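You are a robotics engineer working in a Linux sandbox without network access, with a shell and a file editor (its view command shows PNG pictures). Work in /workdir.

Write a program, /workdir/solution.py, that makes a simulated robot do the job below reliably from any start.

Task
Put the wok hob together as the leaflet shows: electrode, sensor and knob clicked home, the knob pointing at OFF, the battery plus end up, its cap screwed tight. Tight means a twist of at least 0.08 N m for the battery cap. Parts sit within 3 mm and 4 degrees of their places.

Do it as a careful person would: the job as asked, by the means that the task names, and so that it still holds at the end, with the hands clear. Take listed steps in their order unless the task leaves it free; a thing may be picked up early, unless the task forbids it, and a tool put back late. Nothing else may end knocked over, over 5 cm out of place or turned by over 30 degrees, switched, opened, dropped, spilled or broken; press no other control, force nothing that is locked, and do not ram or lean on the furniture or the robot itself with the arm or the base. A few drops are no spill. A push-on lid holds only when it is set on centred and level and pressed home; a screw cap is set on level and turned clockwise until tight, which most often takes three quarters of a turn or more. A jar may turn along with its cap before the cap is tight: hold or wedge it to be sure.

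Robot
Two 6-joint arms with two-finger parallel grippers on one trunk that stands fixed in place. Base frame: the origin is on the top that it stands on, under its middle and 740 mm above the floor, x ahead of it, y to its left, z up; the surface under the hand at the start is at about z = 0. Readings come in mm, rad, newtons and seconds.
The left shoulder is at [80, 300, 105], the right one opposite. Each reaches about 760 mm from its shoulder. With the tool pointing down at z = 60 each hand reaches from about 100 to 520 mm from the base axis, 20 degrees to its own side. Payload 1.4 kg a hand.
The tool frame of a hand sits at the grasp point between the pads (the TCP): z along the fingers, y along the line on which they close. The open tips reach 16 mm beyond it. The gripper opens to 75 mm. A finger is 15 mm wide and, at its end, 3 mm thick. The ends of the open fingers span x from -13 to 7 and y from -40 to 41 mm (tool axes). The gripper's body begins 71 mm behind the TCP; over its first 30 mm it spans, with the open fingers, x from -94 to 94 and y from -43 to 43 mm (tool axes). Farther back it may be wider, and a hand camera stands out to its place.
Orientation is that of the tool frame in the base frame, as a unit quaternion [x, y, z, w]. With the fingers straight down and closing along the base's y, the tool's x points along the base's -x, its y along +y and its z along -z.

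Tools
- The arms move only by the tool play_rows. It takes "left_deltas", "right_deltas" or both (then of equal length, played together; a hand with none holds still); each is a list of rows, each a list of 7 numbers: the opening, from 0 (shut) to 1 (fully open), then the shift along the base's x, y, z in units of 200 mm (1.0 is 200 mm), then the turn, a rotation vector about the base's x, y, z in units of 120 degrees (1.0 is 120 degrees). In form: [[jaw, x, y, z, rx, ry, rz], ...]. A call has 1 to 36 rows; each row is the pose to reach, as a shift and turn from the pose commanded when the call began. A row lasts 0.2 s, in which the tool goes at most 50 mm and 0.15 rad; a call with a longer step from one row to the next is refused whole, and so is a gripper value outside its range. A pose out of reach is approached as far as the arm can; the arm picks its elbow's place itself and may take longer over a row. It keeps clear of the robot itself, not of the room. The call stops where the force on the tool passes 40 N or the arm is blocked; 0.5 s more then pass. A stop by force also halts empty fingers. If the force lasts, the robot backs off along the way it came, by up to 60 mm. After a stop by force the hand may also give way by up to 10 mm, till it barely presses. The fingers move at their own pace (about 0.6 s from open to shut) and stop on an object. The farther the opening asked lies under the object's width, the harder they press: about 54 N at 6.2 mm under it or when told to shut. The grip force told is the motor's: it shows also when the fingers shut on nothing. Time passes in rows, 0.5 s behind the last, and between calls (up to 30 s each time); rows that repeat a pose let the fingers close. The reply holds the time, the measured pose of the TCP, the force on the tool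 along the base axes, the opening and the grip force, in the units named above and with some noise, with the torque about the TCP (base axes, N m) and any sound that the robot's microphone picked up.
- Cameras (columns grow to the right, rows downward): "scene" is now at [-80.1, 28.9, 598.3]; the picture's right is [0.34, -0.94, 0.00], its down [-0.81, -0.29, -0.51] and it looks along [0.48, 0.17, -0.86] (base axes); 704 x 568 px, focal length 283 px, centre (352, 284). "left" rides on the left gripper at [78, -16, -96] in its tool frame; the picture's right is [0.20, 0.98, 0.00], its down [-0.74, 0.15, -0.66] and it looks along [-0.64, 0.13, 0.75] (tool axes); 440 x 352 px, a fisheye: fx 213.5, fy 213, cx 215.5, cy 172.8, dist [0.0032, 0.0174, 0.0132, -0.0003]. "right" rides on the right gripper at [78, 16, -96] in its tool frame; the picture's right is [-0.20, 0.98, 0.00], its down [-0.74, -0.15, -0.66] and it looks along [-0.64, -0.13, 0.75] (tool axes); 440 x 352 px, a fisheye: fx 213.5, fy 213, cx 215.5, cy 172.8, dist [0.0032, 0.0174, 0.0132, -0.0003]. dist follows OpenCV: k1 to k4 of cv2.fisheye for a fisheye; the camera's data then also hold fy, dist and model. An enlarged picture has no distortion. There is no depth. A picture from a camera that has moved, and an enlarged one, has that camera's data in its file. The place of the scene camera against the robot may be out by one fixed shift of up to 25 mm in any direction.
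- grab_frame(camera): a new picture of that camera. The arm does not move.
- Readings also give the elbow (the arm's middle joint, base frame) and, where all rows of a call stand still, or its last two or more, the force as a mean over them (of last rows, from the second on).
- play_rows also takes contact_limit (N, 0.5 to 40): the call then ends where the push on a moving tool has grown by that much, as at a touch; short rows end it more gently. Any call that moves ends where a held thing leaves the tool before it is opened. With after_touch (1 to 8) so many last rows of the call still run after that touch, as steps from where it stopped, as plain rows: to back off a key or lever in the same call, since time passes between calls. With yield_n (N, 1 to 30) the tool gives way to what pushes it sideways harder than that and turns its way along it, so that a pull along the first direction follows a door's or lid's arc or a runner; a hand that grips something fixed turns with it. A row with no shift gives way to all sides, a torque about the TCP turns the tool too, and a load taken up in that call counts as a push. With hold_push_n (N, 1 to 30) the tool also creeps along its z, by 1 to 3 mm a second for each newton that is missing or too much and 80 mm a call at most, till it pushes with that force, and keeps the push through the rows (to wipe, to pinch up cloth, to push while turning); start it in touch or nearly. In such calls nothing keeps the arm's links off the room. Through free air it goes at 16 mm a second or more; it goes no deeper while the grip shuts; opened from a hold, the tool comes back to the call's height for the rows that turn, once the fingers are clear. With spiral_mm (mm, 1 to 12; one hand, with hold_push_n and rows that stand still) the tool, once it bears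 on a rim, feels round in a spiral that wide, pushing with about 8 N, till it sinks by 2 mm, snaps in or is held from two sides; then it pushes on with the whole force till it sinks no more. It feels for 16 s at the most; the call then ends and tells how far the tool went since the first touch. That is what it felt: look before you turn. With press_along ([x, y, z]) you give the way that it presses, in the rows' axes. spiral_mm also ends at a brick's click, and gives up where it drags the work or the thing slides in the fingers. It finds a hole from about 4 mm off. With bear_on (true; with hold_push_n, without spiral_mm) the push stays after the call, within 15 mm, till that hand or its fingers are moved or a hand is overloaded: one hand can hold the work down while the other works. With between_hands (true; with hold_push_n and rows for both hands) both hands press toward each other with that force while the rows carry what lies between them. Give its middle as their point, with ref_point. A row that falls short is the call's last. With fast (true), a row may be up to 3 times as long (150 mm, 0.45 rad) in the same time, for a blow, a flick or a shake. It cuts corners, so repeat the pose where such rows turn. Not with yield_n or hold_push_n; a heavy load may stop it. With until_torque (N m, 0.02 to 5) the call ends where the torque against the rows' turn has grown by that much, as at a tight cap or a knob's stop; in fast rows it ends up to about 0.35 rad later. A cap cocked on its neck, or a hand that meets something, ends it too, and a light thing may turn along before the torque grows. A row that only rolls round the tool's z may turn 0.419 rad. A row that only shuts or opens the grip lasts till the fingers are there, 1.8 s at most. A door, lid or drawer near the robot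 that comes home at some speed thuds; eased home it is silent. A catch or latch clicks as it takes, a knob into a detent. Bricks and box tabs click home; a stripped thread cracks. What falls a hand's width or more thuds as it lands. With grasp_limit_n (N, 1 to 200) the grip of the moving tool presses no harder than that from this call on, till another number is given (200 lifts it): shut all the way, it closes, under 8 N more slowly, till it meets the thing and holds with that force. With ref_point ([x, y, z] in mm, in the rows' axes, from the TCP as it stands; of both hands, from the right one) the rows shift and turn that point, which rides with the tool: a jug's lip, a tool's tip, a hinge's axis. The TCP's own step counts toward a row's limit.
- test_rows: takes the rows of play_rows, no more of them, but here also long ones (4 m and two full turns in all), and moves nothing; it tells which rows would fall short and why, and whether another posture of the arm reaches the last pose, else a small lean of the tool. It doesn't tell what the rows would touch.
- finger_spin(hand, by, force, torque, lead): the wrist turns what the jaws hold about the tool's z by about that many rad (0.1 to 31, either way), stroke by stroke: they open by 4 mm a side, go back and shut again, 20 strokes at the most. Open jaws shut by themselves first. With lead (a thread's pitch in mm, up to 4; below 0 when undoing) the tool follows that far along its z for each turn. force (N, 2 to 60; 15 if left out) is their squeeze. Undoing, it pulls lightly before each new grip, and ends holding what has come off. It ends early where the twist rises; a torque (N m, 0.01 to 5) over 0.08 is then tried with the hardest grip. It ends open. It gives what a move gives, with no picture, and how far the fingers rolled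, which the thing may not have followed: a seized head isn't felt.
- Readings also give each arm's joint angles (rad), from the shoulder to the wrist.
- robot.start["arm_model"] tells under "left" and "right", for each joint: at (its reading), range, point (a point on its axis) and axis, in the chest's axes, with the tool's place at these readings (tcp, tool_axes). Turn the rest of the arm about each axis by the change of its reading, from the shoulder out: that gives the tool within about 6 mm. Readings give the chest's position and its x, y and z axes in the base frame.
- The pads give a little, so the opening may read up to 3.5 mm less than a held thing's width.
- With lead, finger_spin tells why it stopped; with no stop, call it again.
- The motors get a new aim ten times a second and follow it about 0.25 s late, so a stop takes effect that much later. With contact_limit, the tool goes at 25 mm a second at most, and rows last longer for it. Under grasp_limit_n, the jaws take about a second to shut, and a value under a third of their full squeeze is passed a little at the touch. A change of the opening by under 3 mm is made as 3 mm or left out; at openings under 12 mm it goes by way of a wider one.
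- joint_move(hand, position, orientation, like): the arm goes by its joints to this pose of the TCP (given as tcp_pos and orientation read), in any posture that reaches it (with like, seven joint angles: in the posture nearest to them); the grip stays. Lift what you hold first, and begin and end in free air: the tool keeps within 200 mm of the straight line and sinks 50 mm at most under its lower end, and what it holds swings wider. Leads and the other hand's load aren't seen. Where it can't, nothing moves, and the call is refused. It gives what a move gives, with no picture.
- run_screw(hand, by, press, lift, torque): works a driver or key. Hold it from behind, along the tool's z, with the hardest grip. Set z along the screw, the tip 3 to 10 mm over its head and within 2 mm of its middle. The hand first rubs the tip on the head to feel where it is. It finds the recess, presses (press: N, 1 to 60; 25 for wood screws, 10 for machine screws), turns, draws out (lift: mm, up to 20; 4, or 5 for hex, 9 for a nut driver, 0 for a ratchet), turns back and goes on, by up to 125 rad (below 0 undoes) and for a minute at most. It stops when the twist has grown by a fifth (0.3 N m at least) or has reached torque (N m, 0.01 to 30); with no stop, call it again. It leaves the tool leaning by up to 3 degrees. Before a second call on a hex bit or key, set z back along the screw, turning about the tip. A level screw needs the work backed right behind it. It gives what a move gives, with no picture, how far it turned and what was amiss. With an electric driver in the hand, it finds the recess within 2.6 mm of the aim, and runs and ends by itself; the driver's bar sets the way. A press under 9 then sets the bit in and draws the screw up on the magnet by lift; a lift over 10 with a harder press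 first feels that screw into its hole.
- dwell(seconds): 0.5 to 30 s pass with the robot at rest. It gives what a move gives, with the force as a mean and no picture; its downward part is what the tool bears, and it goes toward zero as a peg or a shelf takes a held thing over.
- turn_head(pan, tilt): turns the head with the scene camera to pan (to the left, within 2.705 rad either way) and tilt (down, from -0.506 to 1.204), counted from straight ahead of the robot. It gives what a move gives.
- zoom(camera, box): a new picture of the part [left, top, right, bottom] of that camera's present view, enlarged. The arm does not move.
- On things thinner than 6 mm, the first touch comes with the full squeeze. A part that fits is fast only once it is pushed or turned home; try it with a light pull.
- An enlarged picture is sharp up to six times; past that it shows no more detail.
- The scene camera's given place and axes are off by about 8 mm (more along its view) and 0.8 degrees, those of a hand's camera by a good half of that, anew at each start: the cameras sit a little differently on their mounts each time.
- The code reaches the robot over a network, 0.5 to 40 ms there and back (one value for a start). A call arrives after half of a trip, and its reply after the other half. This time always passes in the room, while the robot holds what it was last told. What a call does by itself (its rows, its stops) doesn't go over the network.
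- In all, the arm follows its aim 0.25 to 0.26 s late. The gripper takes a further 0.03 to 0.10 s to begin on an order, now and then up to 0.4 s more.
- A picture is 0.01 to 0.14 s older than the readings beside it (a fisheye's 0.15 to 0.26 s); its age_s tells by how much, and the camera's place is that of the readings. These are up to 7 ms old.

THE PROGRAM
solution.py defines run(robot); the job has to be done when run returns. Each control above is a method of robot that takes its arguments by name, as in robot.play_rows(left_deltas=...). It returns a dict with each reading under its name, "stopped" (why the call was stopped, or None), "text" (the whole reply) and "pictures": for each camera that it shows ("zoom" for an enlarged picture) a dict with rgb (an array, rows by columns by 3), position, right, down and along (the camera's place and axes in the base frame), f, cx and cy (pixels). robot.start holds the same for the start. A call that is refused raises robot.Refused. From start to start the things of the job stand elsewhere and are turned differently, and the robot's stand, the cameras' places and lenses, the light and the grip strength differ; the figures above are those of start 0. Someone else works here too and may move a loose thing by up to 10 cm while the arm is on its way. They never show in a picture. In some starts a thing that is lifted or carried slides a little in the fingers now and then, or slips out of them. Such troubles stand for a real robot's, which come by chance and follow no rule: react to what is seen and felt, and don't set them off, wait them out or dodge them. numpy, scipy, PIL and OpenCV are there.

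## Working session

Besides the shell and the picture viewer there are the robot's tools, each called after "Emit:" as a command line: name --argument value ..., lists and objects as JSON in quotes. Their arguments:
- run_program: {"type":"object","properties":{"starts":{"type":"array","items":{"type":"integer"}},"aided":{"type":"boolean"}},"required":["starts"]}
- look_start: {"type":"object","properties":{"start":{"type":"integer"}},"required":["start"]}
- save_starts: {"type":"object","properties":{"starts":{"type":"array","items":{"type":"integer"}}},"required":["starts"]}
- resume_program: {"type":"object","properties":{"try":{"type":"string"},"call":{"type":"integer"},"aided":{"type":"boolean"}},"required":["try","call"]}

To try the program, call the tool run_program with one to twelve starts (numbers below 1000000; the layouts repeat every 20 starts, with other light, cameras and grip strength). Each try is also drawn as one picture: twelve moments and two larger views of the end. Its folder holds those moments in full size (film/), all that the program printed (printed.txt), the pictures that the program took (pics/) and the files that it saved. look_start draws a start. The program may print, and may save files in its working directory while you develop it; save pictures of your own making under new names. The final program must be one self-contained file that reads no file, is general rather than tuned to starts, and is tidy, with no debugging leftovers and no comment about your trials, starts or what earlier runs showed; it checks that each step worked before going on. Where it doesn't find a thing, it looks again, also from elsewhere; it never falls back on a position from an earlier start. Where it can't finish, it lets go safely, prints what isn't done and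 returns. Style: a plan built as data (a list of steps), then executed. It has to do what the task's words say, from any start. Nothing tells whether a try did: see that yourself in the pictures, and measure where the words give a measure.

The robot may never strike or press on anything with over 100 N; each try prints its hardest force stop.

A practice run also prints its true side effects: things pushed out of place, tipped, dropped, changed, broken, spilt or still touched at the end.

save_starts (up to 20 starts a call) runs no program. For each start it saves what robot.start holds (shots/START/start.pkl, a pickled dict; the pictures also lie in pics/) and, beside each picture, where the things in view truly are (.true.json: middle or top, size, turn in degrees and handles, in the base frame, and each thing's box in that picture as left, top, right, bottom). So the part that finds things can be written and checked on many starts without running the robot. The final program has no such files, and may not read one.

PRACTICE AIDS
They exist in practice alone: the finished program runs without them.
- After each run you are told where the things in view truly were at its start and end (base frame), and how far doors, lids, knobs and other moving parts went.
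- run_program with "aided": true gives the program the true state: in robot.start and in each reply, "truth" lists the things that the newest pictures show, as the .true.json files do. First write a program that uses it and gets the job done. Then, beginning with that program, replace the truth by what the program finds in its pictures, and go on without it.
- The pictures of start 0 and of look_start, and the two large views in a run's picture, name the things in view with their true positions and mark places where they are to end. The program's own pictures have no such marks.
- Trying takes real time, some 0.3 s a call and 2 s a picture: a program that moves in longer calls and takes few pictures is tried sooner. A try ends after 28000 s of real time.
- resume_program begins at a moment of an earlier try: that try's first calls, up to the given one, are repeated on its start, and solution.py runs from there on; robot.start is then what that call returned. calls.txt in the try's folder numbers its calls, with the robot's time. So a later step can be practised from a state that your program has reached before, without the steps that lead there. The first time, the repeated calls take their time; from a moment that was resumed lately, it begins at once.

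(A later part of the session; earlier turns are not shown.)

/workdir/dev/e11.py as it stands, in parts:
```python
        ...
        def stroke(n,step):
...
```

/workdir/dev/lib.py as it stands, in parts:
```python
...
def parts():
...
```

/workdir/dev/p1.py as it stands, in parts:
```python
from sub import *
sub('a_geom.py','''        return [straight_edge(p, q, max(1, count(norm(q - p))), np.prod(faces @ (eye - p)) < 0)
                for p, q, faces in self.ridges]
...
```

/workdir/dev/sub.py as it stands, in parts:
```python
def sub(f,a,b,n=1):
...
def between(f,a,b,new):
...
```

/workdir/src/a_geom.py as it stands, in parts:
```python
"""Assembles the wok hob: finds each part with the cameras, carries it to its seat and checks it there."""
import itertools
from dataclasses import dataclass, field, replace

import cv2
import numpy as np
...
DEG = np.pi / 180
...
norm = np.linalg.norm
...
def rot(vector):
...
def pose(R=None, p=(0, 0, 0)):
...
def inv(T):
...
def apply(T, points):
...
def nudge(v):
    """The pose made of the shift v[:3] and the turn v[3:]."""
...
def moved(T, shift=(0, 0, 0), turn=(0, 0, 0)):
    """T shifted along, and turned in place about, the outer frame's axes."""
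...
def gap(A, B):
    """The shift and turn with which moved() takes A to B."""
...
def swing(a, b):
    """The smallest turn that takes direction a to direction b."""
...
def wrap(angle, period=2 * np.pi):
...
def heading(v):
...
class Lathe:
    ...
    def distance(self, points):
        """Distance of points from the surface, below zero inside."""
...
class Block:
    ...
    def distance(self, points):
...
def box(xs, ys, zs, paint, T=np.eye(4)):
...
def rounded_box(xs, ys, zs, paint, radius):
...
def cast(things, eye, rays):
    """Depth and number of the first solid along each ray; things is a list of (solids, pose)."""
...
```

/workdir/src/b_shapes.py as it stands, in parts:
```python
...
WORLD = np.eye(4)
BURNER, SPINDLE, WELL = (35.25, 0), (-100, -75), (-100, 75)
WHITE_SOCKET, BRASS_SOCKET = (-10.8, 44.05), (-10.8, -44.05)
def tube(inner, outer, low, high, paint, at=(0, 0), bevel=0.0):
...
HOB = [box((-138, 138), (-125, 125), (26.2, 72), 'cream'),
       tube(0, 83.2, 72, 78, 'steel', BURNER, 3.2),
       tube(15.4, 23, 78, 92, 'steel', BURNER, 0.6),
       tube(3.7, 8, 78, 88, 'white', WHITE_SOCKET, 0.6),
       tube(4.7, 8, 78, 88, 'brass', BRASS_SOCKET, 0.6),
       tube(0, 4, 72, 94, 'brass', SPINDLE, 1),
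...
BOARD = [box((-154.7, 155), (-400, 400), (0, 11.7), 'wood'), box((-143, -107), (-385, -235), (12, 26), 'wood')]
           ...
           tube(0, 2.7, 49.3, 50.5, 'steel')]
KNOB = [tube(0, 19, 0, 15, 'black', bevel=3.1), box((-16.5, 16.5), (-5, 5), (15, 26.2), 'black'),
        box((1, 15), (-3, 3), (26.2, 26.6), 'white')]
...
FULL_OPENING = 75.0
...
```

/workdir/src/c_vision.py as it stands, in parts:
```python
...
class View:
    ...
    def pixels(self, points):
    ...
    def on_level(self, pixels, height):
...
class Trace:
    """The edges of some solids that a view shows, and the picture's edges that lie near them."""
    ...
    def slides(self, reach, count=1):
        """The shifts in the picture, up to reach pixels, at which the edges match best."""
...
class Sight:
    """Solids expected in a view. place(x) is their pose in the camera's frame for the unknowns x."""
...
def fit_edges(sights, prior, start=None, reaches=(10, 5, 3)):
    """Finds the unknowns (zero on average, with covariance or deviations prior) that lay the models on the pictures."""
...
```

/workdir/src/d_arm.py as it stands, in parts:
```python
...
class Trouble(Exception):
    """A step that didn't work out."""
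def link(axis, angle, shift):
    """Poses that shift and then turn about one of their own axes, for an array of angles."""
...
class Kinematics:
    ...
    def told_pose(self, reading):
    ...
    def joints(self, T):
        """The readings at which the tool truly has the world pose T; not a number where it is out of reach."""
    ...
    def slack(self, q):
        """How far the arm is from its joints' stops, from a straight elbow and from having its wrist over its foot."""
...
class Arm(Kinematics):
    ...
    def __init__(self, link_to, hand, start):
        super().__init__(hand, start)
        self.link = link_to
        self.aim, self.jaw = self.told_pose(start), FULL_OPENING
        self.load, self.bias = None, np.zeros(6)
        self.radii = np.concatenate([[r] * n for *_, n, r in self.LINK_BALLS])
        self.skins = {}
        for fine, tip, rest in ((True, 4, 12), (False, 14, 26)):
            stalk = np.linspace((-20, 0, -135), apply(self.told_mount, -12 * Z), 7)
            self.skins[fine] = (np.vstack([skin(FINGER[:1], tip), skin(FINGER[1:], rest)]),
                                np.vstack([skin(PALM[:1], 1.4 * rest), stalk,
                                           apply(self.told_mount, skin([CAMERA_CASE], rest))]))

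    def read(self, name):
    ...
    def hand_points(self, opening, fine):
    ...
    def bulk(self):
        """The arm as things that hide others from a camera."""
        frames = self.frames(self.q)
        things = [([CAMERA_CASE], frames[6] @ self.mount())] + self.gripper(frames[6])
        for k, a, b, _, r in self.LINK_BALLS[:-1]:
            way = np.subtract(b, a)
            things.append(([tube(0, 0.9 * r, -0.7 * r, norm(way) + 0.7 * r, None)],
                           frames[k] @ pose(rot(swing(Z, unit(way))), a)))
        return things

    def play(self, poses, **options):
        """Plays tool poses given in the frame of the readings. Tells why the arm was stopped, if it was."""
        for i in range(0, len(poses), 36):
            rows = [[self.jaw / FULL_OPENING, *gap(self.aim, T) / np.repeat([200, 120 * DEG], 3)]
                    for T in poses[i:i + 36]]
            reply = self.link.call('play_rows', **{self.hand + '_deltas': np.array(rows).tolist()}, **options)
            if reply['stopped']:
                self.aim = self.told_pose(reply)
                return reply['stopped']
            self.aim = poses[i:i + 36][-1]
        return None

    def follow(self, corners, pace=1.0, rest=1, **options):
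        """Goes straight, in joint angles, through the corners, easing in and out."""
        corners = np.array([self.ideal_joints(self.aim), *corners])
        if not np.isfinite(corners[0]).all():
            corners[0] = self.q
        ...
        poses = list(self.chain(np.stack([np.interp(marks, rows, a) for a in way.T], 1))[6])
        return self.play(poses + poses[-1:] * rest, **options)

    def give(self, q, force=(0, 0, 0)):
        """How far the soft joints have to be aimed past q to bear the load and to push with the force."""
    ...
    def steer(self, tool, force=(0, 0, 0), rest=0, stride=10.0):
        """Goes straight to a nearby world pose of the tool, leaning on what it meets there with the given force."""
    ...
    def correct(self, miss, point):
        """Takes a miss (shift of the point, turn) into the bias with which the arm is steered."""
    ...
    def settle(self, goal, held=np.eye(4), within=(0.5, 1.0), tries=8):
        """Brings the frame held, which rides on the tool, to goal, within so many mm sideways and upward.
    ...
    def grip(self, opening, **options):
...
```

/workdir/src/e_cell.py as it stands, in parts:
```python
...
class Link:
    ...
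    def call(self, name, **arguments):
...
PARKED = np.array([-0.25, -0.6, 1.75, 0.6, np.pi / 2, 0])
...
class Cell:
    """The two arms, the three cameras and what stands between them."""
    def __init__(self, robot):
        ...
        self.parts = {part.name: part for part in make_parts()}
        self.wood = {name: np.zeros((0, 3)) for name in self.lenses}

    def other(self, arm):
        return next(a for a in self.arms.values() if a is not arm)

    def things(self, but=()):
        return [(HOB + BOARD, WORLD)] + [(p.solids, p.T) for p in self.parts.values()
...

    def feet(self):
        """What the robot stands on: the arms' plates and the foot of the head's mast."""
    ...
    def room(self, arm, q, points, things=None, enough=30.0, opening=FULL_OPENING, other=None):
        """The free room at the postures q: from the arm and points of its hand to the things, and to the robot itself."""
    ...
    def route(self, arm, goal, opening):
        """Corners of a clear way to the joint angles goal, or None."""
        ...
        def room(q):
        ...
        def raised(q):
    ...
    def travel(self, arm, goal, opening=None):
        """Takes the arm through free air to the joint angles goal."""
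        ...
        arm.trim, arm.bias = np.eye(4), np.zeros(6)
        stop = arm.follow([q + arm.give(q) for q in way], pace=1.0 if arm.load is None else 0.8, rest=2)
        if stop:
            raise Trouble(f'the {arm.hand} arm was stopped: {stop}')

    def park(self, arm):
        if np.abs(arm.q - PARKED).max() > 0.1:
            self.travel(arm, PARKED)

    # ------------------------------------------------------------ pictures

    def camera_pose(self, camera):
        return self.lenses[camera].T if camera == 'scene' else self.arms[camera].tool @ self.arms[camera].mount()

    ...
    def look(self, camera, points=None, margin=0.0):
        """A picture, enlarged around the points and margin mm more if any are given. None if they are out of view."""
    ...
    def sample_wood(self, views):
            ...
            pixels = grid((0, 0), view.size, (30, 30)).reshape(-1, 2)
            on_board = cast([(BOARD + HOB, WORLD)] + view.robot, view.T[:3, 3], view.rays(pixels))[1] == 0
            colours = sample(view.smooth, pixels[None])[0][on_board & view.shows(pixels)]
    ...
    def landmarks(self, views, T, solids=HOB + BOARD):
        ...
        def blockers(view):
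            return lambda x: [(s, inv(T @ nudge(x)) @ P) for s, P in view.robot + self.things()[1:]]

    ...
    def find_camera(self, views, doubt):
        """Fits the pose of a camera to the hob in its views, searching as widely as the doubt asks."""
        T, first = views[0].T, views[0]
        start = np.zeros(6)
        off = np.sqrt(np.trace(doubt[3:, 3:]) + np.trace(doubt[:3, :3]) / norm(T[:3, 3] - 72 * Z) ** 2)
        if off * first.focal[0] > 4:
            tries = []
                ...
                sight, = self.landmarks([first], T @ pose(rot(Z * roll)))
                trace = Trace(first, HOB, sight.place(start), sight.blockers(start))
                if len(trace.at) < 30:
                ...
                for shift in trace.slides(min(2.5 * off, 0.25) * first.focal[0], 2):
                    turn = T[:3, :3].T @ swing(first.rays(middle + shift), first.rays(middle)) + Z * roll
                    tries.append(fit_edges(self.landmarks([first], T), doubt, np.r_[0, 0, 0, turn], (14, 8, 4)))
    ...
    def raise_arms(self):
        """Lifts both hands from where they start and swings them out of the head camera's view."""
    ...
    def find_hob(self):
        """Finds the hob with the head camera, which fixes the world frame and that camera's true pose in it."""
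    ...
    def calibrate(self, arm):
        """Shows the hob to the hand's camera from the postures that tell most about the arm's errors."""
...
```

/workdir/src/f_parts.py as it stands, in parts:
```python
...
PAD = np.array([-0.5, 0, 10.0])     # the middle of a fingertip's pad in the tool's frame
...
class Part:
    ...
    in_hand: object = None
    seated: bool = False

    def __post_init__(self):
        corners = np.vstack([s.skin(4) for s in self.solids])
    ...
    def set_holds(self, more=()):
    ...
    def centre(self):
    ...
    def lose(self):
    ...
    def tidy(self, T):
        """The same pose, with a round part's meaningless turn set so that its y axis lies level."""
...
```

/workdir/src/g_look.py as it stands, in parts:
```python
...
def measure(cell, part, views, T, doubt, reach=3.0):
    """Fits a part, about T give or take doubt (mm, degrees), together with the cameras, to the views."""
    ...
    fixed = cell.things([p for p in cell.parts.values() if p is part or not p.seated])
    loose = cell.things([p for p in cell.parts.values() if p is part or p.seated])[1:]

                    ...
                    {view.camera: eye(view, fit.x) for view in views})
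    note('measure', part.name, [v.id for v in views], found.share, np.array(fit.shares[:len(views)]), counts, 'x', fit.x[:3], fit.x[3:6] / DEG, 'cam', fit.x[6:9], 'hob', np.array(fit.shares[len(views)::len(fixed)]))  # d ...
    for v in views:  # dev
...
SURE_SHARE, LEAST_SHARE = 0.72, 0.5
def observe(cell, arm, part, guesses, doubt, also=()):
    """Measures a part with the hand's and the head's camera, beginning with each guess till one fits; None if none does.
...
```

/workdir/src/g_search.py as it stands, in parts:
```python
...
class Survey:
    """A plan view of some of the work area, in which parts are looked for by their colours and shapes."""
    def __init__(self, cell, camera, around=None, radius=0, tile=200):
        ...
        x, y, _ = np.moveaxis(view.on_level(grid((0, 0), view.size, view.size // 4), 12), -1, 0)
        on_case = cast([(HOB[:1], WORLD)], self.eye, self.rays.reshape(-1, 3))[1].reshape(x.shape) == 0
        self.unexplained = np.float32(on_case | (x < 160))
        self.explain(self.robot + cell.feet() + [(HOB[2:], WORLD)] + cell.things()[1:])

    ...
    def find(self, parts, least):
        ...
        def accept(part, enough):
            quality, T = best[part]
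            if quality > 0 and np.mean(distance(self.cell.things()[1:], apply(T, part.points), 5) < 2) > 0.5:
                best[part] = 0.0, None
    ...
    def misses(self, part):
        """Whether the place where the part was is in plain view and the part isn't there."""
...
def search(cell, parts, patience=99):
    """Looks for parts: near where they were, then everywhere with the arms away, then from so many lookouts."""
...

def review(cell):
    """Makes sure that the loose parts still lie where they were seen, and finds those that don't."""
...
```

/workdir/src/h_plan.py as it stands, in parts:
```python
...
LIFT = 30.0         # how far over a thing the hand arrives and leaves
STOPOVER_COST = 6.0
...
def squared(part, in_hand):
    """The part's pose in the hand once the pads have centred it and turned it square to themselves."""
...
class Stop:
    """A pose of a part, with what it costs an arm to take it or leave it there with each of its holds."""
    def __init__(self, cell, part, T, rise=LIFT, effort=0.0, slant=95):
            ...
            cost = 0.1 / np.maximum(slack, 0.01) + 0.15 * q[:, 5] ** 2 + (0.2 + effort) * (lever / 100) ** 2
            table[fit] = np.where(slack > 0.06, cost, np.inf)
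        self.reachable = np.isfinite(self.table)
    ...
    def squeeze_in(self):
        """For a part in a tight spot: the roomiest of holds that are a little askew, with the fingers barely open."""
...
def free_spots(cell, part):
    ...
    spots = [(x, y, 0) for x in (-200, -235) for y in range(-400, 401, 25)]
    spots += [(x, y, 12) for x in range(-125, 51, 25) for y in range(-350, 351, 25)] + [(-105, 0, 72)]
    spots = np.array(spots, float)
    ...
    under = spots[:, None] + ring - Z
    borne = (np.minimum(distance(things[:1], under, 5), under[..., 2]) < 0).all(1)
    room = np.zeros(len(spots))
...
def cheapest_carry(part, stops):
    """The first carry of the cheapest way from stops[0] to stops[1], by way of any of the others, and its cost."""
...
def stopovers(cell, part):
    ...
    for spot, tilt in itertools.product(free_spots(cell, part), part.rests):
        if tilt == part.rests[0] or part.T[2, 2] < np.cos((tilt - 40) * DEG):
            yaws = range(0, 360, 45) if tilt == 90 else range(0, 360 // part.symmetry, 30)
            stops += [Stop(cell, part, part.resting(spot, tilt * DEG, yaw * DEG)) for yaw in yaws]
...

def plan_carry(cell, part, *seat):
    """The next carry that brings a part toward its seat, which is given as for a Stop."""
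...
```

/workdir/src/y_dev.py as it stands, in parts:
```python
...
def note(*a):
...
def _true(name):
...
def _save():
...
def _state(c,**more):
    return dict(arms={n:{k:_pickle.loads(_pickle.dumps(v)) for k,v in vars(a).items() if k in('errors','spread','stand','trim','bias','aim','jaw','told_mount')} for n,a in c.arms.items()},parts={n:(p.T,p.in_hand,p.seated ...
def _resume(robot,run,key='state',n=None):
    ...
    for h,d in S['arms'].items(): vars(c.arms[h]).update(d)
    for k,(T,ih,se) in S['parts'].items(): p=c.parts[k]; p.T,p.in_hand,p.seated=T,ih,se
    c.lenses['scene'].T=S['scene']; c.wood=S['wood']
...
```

View /workdir/pics/m.png

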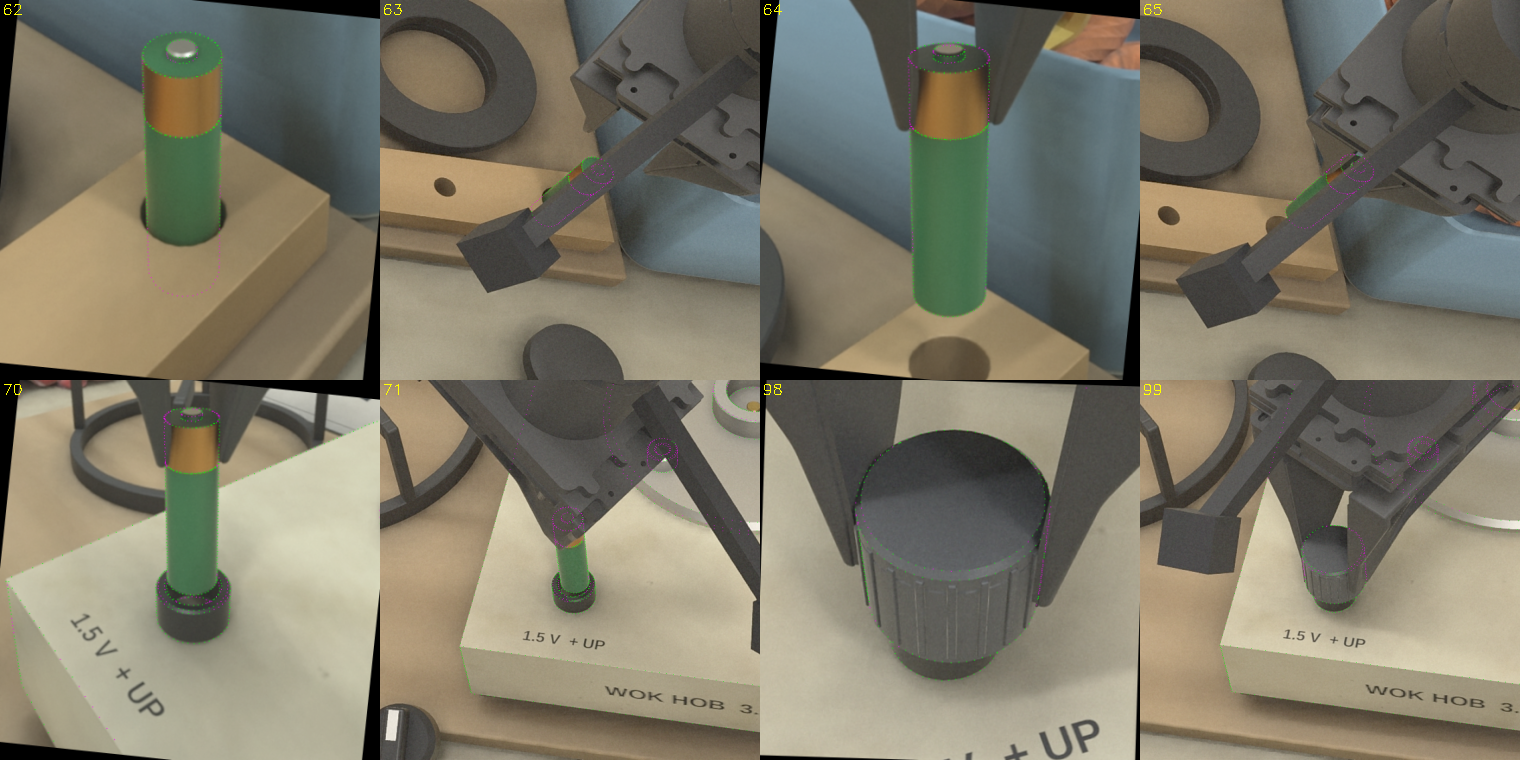

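```bash
cd /workdir/dev; cp -r ../src /workdir/src_bak1; cat > p2.py <<'EOF'
from sub import *
between('b_shapes.py','KNOB = [','CAP = [','''KNOB = [tube(0, 19, 0, 14.6, 'black', bevel=3.15), rounded_box((-16.5, 16.5), (-5.55, 5.55), (8, 26.2), 'black', 2.15),
        box((0, 15.15), (-2.6, 2.6), (22, 26.45), 'white')]
''')
# camera stalk
sub('d_arm.py','''        self.skins = {}
        for fine, tip, rest in ((True, 4, 12), (False, 14, 26)):
            stalk = np.linspace((-20, 0, -135), apply(self.told_mount, -12 * Z), 7)
''','''        self.stalk, self.skins = np.linspace((-20, 0, -135), apply(self.told_mount, -12 * Z), 7), {}
        for fine, tip, rest in ((True, 4, 12), (False, 14, 26)):
''')
sub('d_arm.py','1.4 * rest), stalk,','1.4 * rest), self.stalk,')
between('d_arm.py','        for k, a, b, _, r in self.LINK_BALLS[:-1]:','            way =','''        for k, a, b, _, r in (*self.LINK_BALLS[:-1], (6, self.stalk[0], self.stalk[-2], 0, 10)):
''')
between('d_arm.py','''        """Plays tool poses''','    def follow','''        """Plays tool poses given in the frame of the readings."""
        for i in range(0, len(poses), 36):
            rows = [[self.jaw / FULL_OPENING, *gap(self.aim, T) / np.repeat([200, 120 * DEG], 3)]
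                    for T in poses[i:i + 36]]
            reply = self.link.call('play_rows', **{self.hand + '_deltas': np.array(rows).tolist()})
            if reply['stopped']:
                self.aim, self.bias = self.told_pose(reply), np.zeros(6)
                raise Trouble(f'the {self.hand} arm was stopped: {reply["stopped"]}')
            self.aim = poses[i:i + 36][-1]

''')
sub('d_arm.py',', **options','',9)
sub('d_arm.py','return self.play(','self.play(',9)
between('e_cell.py','        stop = arm.follow(','    # ------------------------------------------------------------ pictures','''        arm.follow([q + arm.give(q) for q in way], pace=1.0 if arm.load is None else 0.8, rest=2)

    def park(self, arm):
        for _ in range(3):
            if np.abs(arm.q - PARKED).max() < 0.1:
                return
            if self.route(arm, PARKED, arm.opening):
                break
            arm.steer(raised(arm.tool, 25))
        self.travel(arm, PARKED)

''')
between('e_cell.py','    def things(self, but=()):','    def feet','''    def fixtures(self):
        return [(BOARD, WORLD), (HOB, self.hob)]

    def pieces(self, but=()):
        return [(p.solids, p.T) for p in self.parts.values() if p.T is not None and p not in but]

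    def things(self, but=()):
        return self.fixtures() + self.pieces(but)

''')
sub('e_cell.py','''for name in self.lenses}

''','''for name in self.lenses}
        self.hob = WORLD
        self.setbacks = []      # tool poses at which something went wrong

''')
sub('e_cell.py','cast([(BOARD + HOB, WORLD)] + view.robot','cast(self.fixtures() + view.robot')
sub('e_cell.py','view.robot + self.things()[1:]','view.robot + self.pieces()')
sub('e_cell.py','T, first = views[0].T, views[0]','T, wide = views[0].T, views[0]')
for a in ('first.focal','[first]','Trace(first','first.rays'): sub('e_cell.py',a,a.replace('first','wide'),9)
sub('g_look.py',"cell.things([p for p in cell.parts.values() if p is part or p.seated])[1:]","cell.pieces([p for p in cell.parts.values() if p is part or p.seated])")
sub('g_look.py',"fit.shares[len(views)::len(fixed)]","fit.shares[len(views)+1::len(fixed)]")
sub('g_search.py','(HOB[:1], WORLD)','(HOB[:1], cell.hob)')
sub('g_search.py','[(HOB[2:], WORLD)] + cell.things()[1:]','[(HOB[2:], cell.hob)] + cell.pieces()')
sub('g_search.py','self.cell.things()[1:]','self.cell.pieces()')
between('g_search.py','def review(cell):',None,'''def locate_hob(cell, widely):
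    """How well the head camera makes out the hob, and the hob's pose."""
    view = cell.look('scene', apply(cell.hob, HOB[0].corners), 110 if widely else 15)
    C, middle, guesses, found = inv(view.T), apply(cell.hob, 72 * Z), [cell.hob], []
    blockers = [(s, C @ P) for s, P in view.robot + cell.pieces()]
    for yaw in range(-30, 31, 6) if widely else ():
        T = moved(cell.hob, turn=Z * yaw * DEG)
        shift, = Trace(view, HOB, C @ T).slides(120 * view.focal[0] / norm(middle - view.T[:3, 3]))
        guesses.append(moved(T, view.on_level(view.pixels(middle) + shift, 72) - middle))
    for T in guesses:
        sight = Sight(view, HOB, lambda x: C @ T @ nudge(x), lambda x: blockers)
        fit = fit_edges([sight], (10, 10, 0.001, 1e-6, 1e-6, 0.1), reaches=(10, 5, 3))
        found.append((fit.share * min(1, sum(fit.counts) / 80), T @ nudge(fit.x)))
    return max(found, key=first)


def follow_hob(cell):
    """Makes sure that the hob stands where it stood, or else gives it and its seated parts their new poses."""
    def shifted(T):
        return norm(apply(T, HOB[0].corners) - apply(cell.hob, HOB[0].corners), axis=1).max() > 1.5

    share, T = locate_hob(cell, False)
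    note('HOB', share, gap(WORLD, T) * [1, 1, 1, 57, 57, 57])  # dev
    if share < 0.6 or shifted(T):
        for arm in cell.arms.values():
            cell.park(arm)
        share, T = locate_hob(cell, True)
        note('HOB WIDE', share, gap(WORLD, T) * [1, 1, 1, 57, 57, 57])  # dev
        if share > 0.6 and shifted(T):
            before, cell.hob = cell.hob, T
            cell.hob = locate_hob(cell, False)[1]
            for part in (p for p in cell.parts.values() if p.seated):
                part.T = cell.hob @ inv(before) @ part.T


def review(cell):
    """Makes sure that the parts are still where they were seen, and finds those that aren't."""
    follow_hob(cell)
    survey = Survey(cell, 'scene', tile=540)
    gone = [p for p in cell.parts.values()
            if p.T is not None and survey.misses(p) and not (p.seated and confirmed(cell, p))]
    for part in gone:
        note('GONE', part.name, part.centre, _true(part.name))  # dev
        part.lose()
    if gone:
        search(cell, gone, 3)


''')
open('/workdir/src/g_look.py','a').write('''def confirmed(cell, part):
    """Whether a close look of the head camera shows the part where it is thought to be."""
    view = cell.look('scene', apply(part.T, part.hull), 15)
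    return view is None or measure(cell, part, [view], part.T, (0.7, 0.7, 0.3, 1, 1, 1.5), 2).share > LEAST_SHARE


''')
sub('f_parts.py','''    seated: bool = False
''','''    seated: bool = False
    fast: bool = False              # clicked home or screwed tight
''')
sub('h_plan.py','''            table[fit] = np.where''','''            cost += 2 * sum(norm((tools - bad)[:, :3] * [35, 35, 35, 1], axis=(1, 2)) < 25 for bad in cell.setbacks)
            table[fit] = np.where''')
sub('h_plan.py',' + [(-105, 0, 72)]',' + [apply(cell.hob, (-105, 0, 72))]')
sub('h_plan.py','distance(things[:1], under, 5)','distance(cell.fixtures(), under, 5)')
sub('h_plan.py','''        if tilt == part.rests[0] or part.T[2, 2] < np.cos((tilt - 40) * DEG):
''','''        may_roll_off = tilt == 90 and spot[2] > 50
        if (tilt == part.rests[0] or part.T[2, 2] < np.cos((tilt - 40) * DEG)) and not may_roll_off:
''')
between('h_plan.py','def plan_carry',None,'''def carry_with(cell, part, holds, seat, to_seat):
    """The best carry with one of some special holds, each given with its hand; it ends at the seat only if to_seat."""
    part.set_holds([hold for _, hold in holds])
    stops, regular = [Stop(cell, part, part.T), Stop(cell, part, *seat)], len(part.regular_holds)
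    stops[0].table[:], stops[0].checked[:] = np.inf, True
    for number, (hand, _) in enumerate(holds, regular):
        stops[0].table[hand, number, 0] = 0
    if not to_seat:
        stops[1].table[:, regular:] = np.inf
    return cheapest_carry(part, stops)[0] or cheapest_carry(part, stops + stopovers(cell, part))[0]


def plan_carry(cell, part, seat):
    """The next carry that brings a part toward its seat, which is given by the arguments of a Stop."""
    part.set_holds()
    stops = [Stop(cell, part, part.T), Stop(cell, part, *seat)]
    carry, cost = cheapest_carry(part, stops)
    if cost > STOPOVER_COST + 6:
        carry, cost = cheapest_carry(part, stops + stopovers(cell, part))
    carry = carry or carry_with(cell, part, stops[0].squeeze_in(), seat, False)
    if carry is None:
        part.lose()
        raise Trouble(f'no hold brings the {part.name} to its seat')
    return carry


''')
EOF
python3 p2.py
cat > ../src/i_work.py <<'EOF'
# ---------------------------------------------------------------- taking a part and putting it in

TIGHT = 0.25    # N m: well over what the cap needs, so that the joints' friction can't pass for it


@dataclass
class Step:
    """One line of the leaflet: a part and its seat."""
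    part: str
    place: tuple            # the seat's x and y on the hob
    height: float           # of the part's foot when it is home
    depth: float            # how far it slides from its first touch till it is home
    rise: float             # how far over its seat it is brought in
    on: str = None          # the part that it sits on, if not on the hob itself
    fixing: str = None      # 'click' or 'screw', if it doesn't simply rest there
    drop: float = 0.0       # how much of its way it goes after the fingers have let go

    def seat(self, cell):
        T = cell.hob @ pose(p=(*self.place, self.height))
        if self.on and cell.parts[self.on].seated:
            T[:2, 3] += np.clip(cell.parts[self.on].centre[:2] - T[:2, 3], -1.2, 1.2)
        return T

    def stop(self, cell):
        """The seat as the arguments of a Stop."""
        return (moved(self.seat(cell), Z * self.drop), self.rise, 0.5 * (self.fixing == 'click'),
                10 if self.fixing == 'screw' else 95)

    def offset(self, cell, T):
        """How far the part at T is from its seat: sideways, upward, in tilt and in turn (mm and degrees)."""
        part, seat = cell.parts[self.part], self.seat(cell)
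        shift = apply(T, part.middle) - apply(seat, part.middle)
        turn = 0 if part.round else wrap(heading(T[:3, 0]) - heading(seat[:3, 0]), 2 * np.pi / part.symmetry)
        return np.array([norm(shift[:2]), shift[2], norm(swing(T[:3, 2], seat[:3, 2])) / DEG, turn / DEG])

    def is_done(self, cell):
        part = cell.parts[self.part]
        return (part.T is not None and (part.fast or not self.fixing)
                and bool((np.abs(self.offset(cell, part.T)) < (2.2, 2.0 + self.drop / 4, 3.0, 3.0)).all()))


class Handling:
    """One carry of a part, from taking hold of it to letting go."""

    def __init__(self, cell, step, carry):
        self.cell, self.step, self.part, self.carry, self.arm = cell, step, cell.parts[step.part], carry, carry.arm
        self.opening = carry.grip.width + carry.grip.spare
        self.origin = None      # the tool's pose where the part was taken, as long as the hand alone bears the part

    @property
    def felt(self):
        """The held part's pose by the arm's readings."""
        return self.arm.tool @ self.part.in_hand

    def run(self):
        """Does the carry. However it goes, the hand ends open, above the part."""
        self.approach()
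        try:
            self.take()
            self.deliver()
        except Trouble:
            self.cell.setbacks.append(self.arm.tool)
            self.put_back()
            raise
        finally:
            self.release()

    def deliver(self):
        step, target = self.step, self.carry.target
        if not (step.fixing == 'screw' and (step.offset(self.cell, self.part.T)[:3] < (2.5, 6, 6)).all()):
            self.lift()
            target = self.bring()
            if not self.carry.final:
                return self.lower(target)
            self.insert(target)
        if step.fixing:
            getattr(self, step.fixing)(target)

    # ------------------------------------------------------------ taking hold

    def approach(self):
        """Comes down over the part and measures where it is."""
        cell, arm, part, hold = self.cell, self.arm, self.part, self.carry.hold
        part.T = self.carry.source
        cell.park(cell.other(arm))
        cell.setbacks.append(part.T @ hold)
        cell.travel(arm, arm.joints(raised(part.T @ hold, LIFT)), self.opening)
        lean = 1 if abs(part.T[2, 2]) > 0.999 else 4
        for _ in range(2 if self.carry.grip.spare < 8 else 1):
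            cell.tag = 'pre'  # dev
            T = observe(cell, arm, part, [part.T], (1.5, 1.5, 0.2 + 0.3 * lean, lean, lean, 3))
            if T is None or norm(apply(T, part.middle) - part.centre) > 6:
                note('true', _true(part.name), part.centre)  # dev
                part.lose()
                raise Trouble(f'the {part.name} is not where it was')
            part.T = T
            note('true', _true(part.name), part.centre)  # dev
            arm.settle(raised(T @ hold, 14), within=(0.7, 2))
        cell.setbacks.pop()

    def take(self):
        arm, part = self.arm, self.part
        if norm(arm.settle(part.T @ self.carry.hold, within=(0.6, 0.8))) > 2.5:
            raise Trouble(f'the fingers do not get down around the {part.name}')
        arm.grip(0)
        part.in_hand, arm.load = squared(part, inv(arm.tool) @ part.T), part
        note('grip', arm.opening, arm.read('grasp_force'), arm.read('force'))  # dev
        self.check_grip()

    def check_grip(self):
        if not -min(4.5, self.carry.grip.width / 2) < self.arm.opening - self.carry.grip.width < 2.5:
            raise Trouble(f'the {self.part.name} is not between the pads')

    def lift(self):
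        self.origin, self.part.fast = self.arm.tool, False
        self.arm.steer(raised(self.origin, LIFT + 4), rest=2)
        self.watch()

    def watch(self, *also):
        """Measures how the part lies in the hand."""
        self.check_grip()
        self.cell.tag = 'held'  # dev
        tool = self.arm.tool @ pose(p=PAD)
        guesses = [tool @ pose(rot(Y * swivel * DEG)) @ inv(tool) @ self.felt for swivel in (0, -10, 10, -22, 22)]
        T = observe(self.cell, self.arm, self.part, guesses, (2, 2, 2, 4, 4, 4), also)
        if T is None:
            raise Trouble(f'the {self.part.name} is not seen in the hand')
        self.part.T, self.part.in_hand = T, inv(self.arm.tool) @ T
        note('true', _true(self.part.name), self.part.centre, np.arccos(T[2, 2]) / DEG)  # dev

    # ------------------------------------------------------------ carrying

    def facing(self, target):
        """The target, for a round part turned as the part is now."""
        if not self.part.round:
            return target
        return pose(rot(swing(self.felt[:3, 2], target[:3, 2])) @ self.felt[:3, :3], target[:3, 3])

    def adapt(self):
        """Plans the carry anew if the part has slid in the fingers; tells whether it has."""
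        hold, hand = inv(self.part.in_hand), list(self.cell.arms).index(self.arm.hand)
        slide = gap(self.carry.hold @ pose(p=PAD), hold @ pose(p=PAD))
        if norm(slide[:3]) < 3.5 and norm(slide[3:]) < 7 * DEG:
            return False
        note('SLID', slide[:3], slide[3:] / DEG)  # dev
        carry = carry_with(self.cell, self.part, [(hand, (hold, self.carry.grip, 0))], self.step.stop(self.cell), True)
        if carry is None:
            raise Trouble(f'the {self.part.name} has slid too far in the fingers')
        self.carry = carry
        return True

    def bring(self):
        """Carries the part over its target and lines it up there by eye; returns the target as it is lined up."""
        arm, part, looks = self.arm, self.part, 0
        for _ in range(8):
            looks = 0 if self.adapt() else looks
            final, target = self.carry.final, self.carry.target
            rise, hover = (self.step.rise, self.step.depth - self.step.drop + 3) if final else (LIFT, 5)
            if looks == 0:
                self.cell.travel(arm, arm.joints(moved(target, Z * rise) @ self.carry.hold))
                self.check_grip()
                arm.settle(moved(target, Z * max(hover + 6, rise - 14)) @ self.carry.hold, within=(2, 3))
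            else:
                target = self.facing(target)
                if looks > 1 and norm(gap(self.felt, target)[:2]) < 0.55:
                    return target
                arm.settle(moved(target, Z * hover), part.in_hand, (0.3, 1.5) if final else (2, 2))
                if looks > 3 or not final:
                    return target
            self.watch(apply(target, part.hull))
            looks += 1
        raise Trouble(f'the {part.name} keeps sliding in the fingers')

    def lower(self, target, mouth=np.inf):
        """Lets the part sink toward the target till something bears it; tells how far over the target that is."""
        goal = moved(target, Z * gap(target, self.felt)[2])
        while True:
            height = gap(target, self.felt)[2]
            goal = moved(goal, -Z * (1.5 if height > mouth - 3 else 3))
            self.arm.steer(goal @ inv(self.part.in_hand))
            miss = gap(self.felt, goal)
            note('  h', gap(target, goal)[2], gap(target, self.felt)[2], miss[:2], miss[3:] / DEG, self.arm.read('force'))  # dev
            if miss[2] < -5 or height < -6:
                return gap(target, self.felt)[2]
            self.arm.correct(np.clip(miss, -1.5, 1.5) * [0.5, 0.5, 0, 0.25, 0.25, 0.25], goal[:3, 3])

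    # ------------------------------------------------------------ seating

    def push(self, target, force):
        """Bears down on the part where it is; tells how far over the target it then is."""
        self.check_grip()
        here = moved(target, Z * (gap(target, self.felt)[2] - 1.5))
        self.arm.steer(here @ inv(self.part.in_hand), -force * Z, rest=2)
        note('  F', force, gap(target, self.felt) * [1, 1, 1, 57, 57, 57], self.arm.read('force'), self.arm.read('ft_torque'))  # dev
        return gap(target, self.felt)[2] + 0.2 * force

    def insert(self, target):
        """Slides the part into its seat, lining it up anew whenever it lands on the rim."""
        mouth, self.cell.link.heard = self.step.depth - self.step.drop, ''
        for _ in range(6):
            height = self.lower(target, mouth)
            for force in (3, 6):
                if height > mouth - 3:
                    height = self.push(target, force)
            if height < mouth - 3:
                break
            self.watch(apply(target, self.part.hull))
            height = gap(target, self.felt)[2]
            note('STALL', gap(target, self.felt)[:3])  # dev
            if height < mouth - 3:
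                break
            self.arm.settle(moved(target, Z * (mouth + 3)), self.part.in_hand, (0.3, 1.5))
        else:
            raise Trouble(f'the {self.part.name} does not go into its seat')
        self.origin = None
        for force in (2, 4, 6, 8):
            if height > 1.0:
                height = self.push(target, force)

    def heard_click(self):
        return any(sound in self.cell.link.heard for sound in ('snap', 'click'))

    def click(self, target):
        """Presses harder and harder till the part is heard to snap in."""
        try:
            for force in range(9, 37, 3):
                if not self.heard_click():
                    self.push(target, force)
        finally:
            self.part.fast = self.heard_click()
        if not self.part.fast:
            raise Trouble(f'the {self.part.name} does not click')

    def free_turns(self, tool, target, stride):
        """The poses through which the tool can go on turning about the target's axis, a stride at a time."""
        tools = np.array([target @ pose(rot(Z * stride * i)) @ inv(target) @ tool for i in range(1, 17)])
        q = self.arm.joints(tools)
        free = self.arm.slack(q) > 0.05
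        rooms = self.cell.room(self.arm, np.nan_to_num(q), self.arm.hand_points(60, False), opening=60)
        return list(tools[np.cumprod(free & (np.minimum(*rooms) > 3)) > 0])

    def turn(self, target, angle):
        """Turns the cap by up to an angle, stroke by stroke. Tells how far it went if it came tight, else None."""
        arm, part, stride, turned = self.arm, self.part, np.copysign(20 * DEG, angle), 0.0
        level = moved(target, 2 * Z)
        for _ in range(12):
            for tool in self.free_turns(self.facing(level) @ inv(part.in_hand), target, stride):
                twists, turned = [], turned + stride
                while len(twists) < 2 and all(twist > TIGHT for twist in twists):
                    tool[2, 3] = arm.tool[2, 3]
                    arm.steer(moved(tool, turn=Z * stride / 8 * len(twists)), -2.5 * Z, rest=1, stride=25)
                    twists.append(arm.read('ft_torque')[2])
                note('  turn', turned / DEG, twists, gap(target, self.felt)[:3], arm.read('force'))  # dev
                if min(twists) > TIGHT:
                    return turned
                if abs(turned) >= abs(angle):
                    return None
            arm.steer(arm.tool)
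            arm.grip(60)
            upright = pose(rot(swing(arm.tool[:3, 2], -Z)) @ arm.tool[:3, :3], apply(level, 14 * Z)) @ pose(p=-PAD)
            back = [upright] + self.free_turns(upright, target, -stride)
            for tool in back:
                arm.steer(tool, stride=25)
            arm.settle(back[-1], within=(0.8, 1.5))
            arm.grip(0)
            part.in_hand = inv(back[-1]) @ level
            self.check_grip()
        return None

    def screw(self, target):
        """Screws the cap tight; if it jams before it is down, backs it off and begins again."""
        for _ in range(3):
            turned = self.turn(target, -4 * 2 * np.pi)
            if turned is None:
                break
            self.arm.steer(self.arm.tool, rest=1)
            self.part.in_hand = inv(self.arm.tool) @ self.facing(moved(target, Z))
            self.watch()
            note('SCREWED', turned / DEG, self.step.offset(self.cell, self.part.T))  # dev
            self.part.fast = abs(turned) > 3 * np.pi or self.step.offset(self.cell, self.part.T)[1] < 1.8
            if self.part.fast:
                return
            self.turn(target, 60 * DEG - turned)
        raise Trouble(f'the {self.part.name} does not come tight')

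    # ------------------------------------------------------------ letting go

    def put_back(self):
        """Sets a part that the hand still bears down where it came from, or else right below the hand."""
        arm = self.arm
        if self.origin is None:
            return
        arm.grip(0)
        if arm.opening < 1.5:
            return
        with suppress(Trouble):
            arm.steer(raised(arm.tool, 15))
        with suppress(Trouble):
            self.cell.travel(arm, arm.joints(raised(self.origin, LIFT)))
        with suppress(Trouble):
            self.lower(moved(self.felt, -Z * apply(self.felt, self.part.hull)[:, 2].min()))

    def release(self):
        """Takes the push off the part, opens the fingers, leaves upward and looks where the part has come to rest."""
        cell, arm, part = self.cell, self.arm, self.part
        with suppress(Trouble):
            if arm.load is not None:
                part.T = self.felt
                arm.steer(arm.tool, -Z * (1 + part.weight))
        tool, arm.load = arm.tool, None
        for move in (lambda: arm.steer(tool), lambda: arm.grip(max(self.opening, arm.opening + 4)),
                     lambda: arm.steer(raised(tool, LIFT / 2)), lambda: arm.steer(raised(tool, LIFT + 4), rest=1)):
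            with suppress(Trouble):
                move()
        cell.tag = 'put'  # dev
        near = norm(apply(self.carry.target, part.middle) - part.centre) < 12
        T = observe(cell, arm, part, [self.carry.target] * int(near) + [part.T], (1.5, 1.5, 1.5, 2, 2, 3))
        if T is None:
            part.lose()
        else:
            part.T = part.tidy(T)
        note('PUT', part.name, T is not None and self.step.offset(cell, T), _true(part.name))  # dev


EOF
cat > ../src/j_main.py <<'EOF'
# ---------------------------------------------------------------- the plan

PLAN = [Step('electrode', WHITE_SOCKET, height=79, depth=9, rise=29, fixing='click'),
        Step('sensor', BRASS_SOCKET, height=79, depth=9, rise=29, fixing='click'),
        Step('burner head', BURNER, height=80, depth=12, rise=34),
        Step('flame ring', BURNER, height=98, depth=5, rise=42, on='burner head'),
        Step('ring cover', BURNER, height=105.5, depth=7, rise=35, on='flame ring'),
        Step('crown', BURNER, height=110, depth=10, rise=30, on='burner head'),
        Step('crown cover', BURNER, height=125, depth=7, rise=27, on='crown'),
        Step('collar', SPINDLE, height=72, depth=22, rise=42),
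        Step('battery', WELL, height=42, depth=41, rise=60, drop=2),
        Step('knob', SPINDLE, height=81.5, depth=13, rise=33, fixing='click'),
        Step('battery cap', WELL, height=72.4, depth=11, rise=42, fixing='screw'),
        Step('wok stand', BURNER, height=72, depth=6, rise=88)]
ATTEMPTS = 12


def attempt(cell, step):
    """Brings a step's part to its seat, or to a place from which it can be taken there."""
    part = cell.parts[step.part]
    if part.T is None:
        search(cell, [part])
    if part.T is None:
        raise Trouble(f'the {part.name} is not to be found')
    if not step.is_done(cell):
        Handling(cell, step, plan_carry(cell, part, step.stop(cell))).run()
    part.seated = step.is_done(cell)


def assemble(cell):
    cell.raise_arms()
    cell.find_hob()
    for arm in cell.arms.values():
        cell.calibrate(arm)
        cell.park(arm)
    search(cell, list(cell.parts.values()), 4)
    work(cell)  # dev
def work(cell):  # dev
    attempts = Counter()
    while True:
        _LOG.setdefault('states', {})[len(_LOG['calls'])] = _state(cell); note('STATE')  # dev
        with suppress(Trouble):
            review(cell)
        step = next((step for step in PLAN if not cell.parts[step.part].seated), None)
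        if step is None or attempts[step.part] == ATTEMPTS:
            return
        attempts[step.part] += 1
        try:
            attempt(cell, step)
        except Trouble as trouble:
            note('TROUBLE', trouble)  # dev
            print(f'{step.part}: {trouble}')


def run(robot):
    cell = Cell(robot)
    try:
        assemble(cell)
    except Trouble as trouble:
        print(trouble)
    finally:  # dev
        _save()  # dev
    for arm in cell.arms.values():
        with suppress(Trouble):
            cell.park(arm)
    left = [step.part for step in PLAN if not cell.parts[step.part].seated]
    print('Not done: ' + ', '.join(left) if left else 'The hob is assembled.')
EOF
python3 - <<'EOF'
from sub import *
sub('a_geom.py','import itertools\n','import itertools\nfrom collections import Counter\nfrom contextlib import suppress\n')
sub('y_dev.py',"(p.T,p.in_hand,p.seated) for","(p.T,p.last_seen,p.seated) for")
sub('y_dev.py',"p.T,p.in_hand,p.seated=T,ih,se","p.T,p.last_seen,p.seated,p.fast=T,ih,se,se")
EOF
cat off.py; ./mk.sh; python3 -c "import sys; sys.path.insert(0,'/workdir'); import solution"
```

```text
from lib import *
import json,lib
NAMES=lib._NAMES
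class Fake: pass
R=pickle.load(open('cols.pkl','rb'))
def cell(k,parts):
    r=Fake(); r.start=pickle.load(open(f'/workdir/shots/{k}/start.pkl','rb')); c=Cell(r)
    tr={t['name']:t for f in glob.glob(f'/workdir/shots/{k}/pics/*.true.json') for t in json.load(open(f))['things']}
    if k in R: tr={**load(f'011_start{k}')['truth'],**tr}
    tr.setdefault('battery cap',dict(centre=[160,400,13],yaw=0,tilt=0)); tr.setdefault('hob battery',dict(centre=[170,-370,25],yaw=0,tilt=0))
    W=np.array([372,tr['flame ring']['centre'][1]+338,0.])
    for a in c.arms.values(): a.stand=pose(p=-W)
    c.parts={p.name:p for p in parts}
    for n,m in NAMES.items():
        t=tr[n]; p=c.parts[m]; p.seated=False; yaw=t["yaw"]+((90*np.random.randint(4) if k not in (13,18) or m!='electrode' else -90) if t['tilt']>60 and t['foot_top_z'][0]<8 else 90 if m=='knob' else 0)
        p.T=p.tidy(pose(rot(Z*yaw*DEG)@rot(Y*t['tilt']*DEG),np.array(t['centre'])-W)@pose(p=-p.middle)); p.t=t
        if k in R and t['tilt']>3 and R[k]['res'][m][0]>.5: p.T=p.tidy(R[k]['res'][m][1])
        if t['tilt']==90: p.T[2,3]=(12 if t['foot_top_z'][0]>8 else 0)+p.radius
    return c
SEATS={'electrode':((*WHITE_SOCKET,79),29,.5),'sensor':((*BRASS_SOCKET,79),29,.5),'burner head':((*BURNER,80),32,0),'flame ring':((*BURNER,98),40,0),'ring cover':((*BURNER,105.5),35,0),'crown':((*BURNER,110),30,0),'crown cover':((*BURNER,125),27,0),'collar':((*SPINDLE,72),42,0),'battery':((*WELL,44),55,0),'knob':((*SPINDLE,81),33,.5),'battery cap':((*WELL,72),40,0,2),'wok stand':((*BURNER,72),85,0)}
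if __name__=='__main__':
    import sys
    parts=make_parts()
    out=[]
    def note(*a): out.append(a)
    lib.note=note
    for k in map(int,sys.argv[1:]):
        c=cell(k,parts); txt=f'start {k}:'
        for n,(s,*d) in SEATS.items():
            t=time.time(); out.clear(); p=c.parts[n]
            try: plan_carry(c,p,pose(p=s),*d)
            except Trouble as x: txt+=f'\n   !! {x} {p.centre} {p.T[:3,2]}'
            sq=[(o[1][0],o[2],round(float(o[3]),2)) for o in out if o[0]=='squeeze']; txt+=f' SQ{sq}' if sq else ''
            if out and out[-1][0]!='squeeze' and (sq or len(out[-1][3])>2): o=out[-1]; txt+=f" {n[:6]} {o[2]:.0f}"+('' if len(o[3])==1 and o[2]<9 else str(o[3]).replace("'",'').replace(' ',''))+(' %.0fs'%(time.time()-t) if time.time()-t>15 else '')+';'
            p.T=pose(p=s)
        print(txt,flush=True)
```

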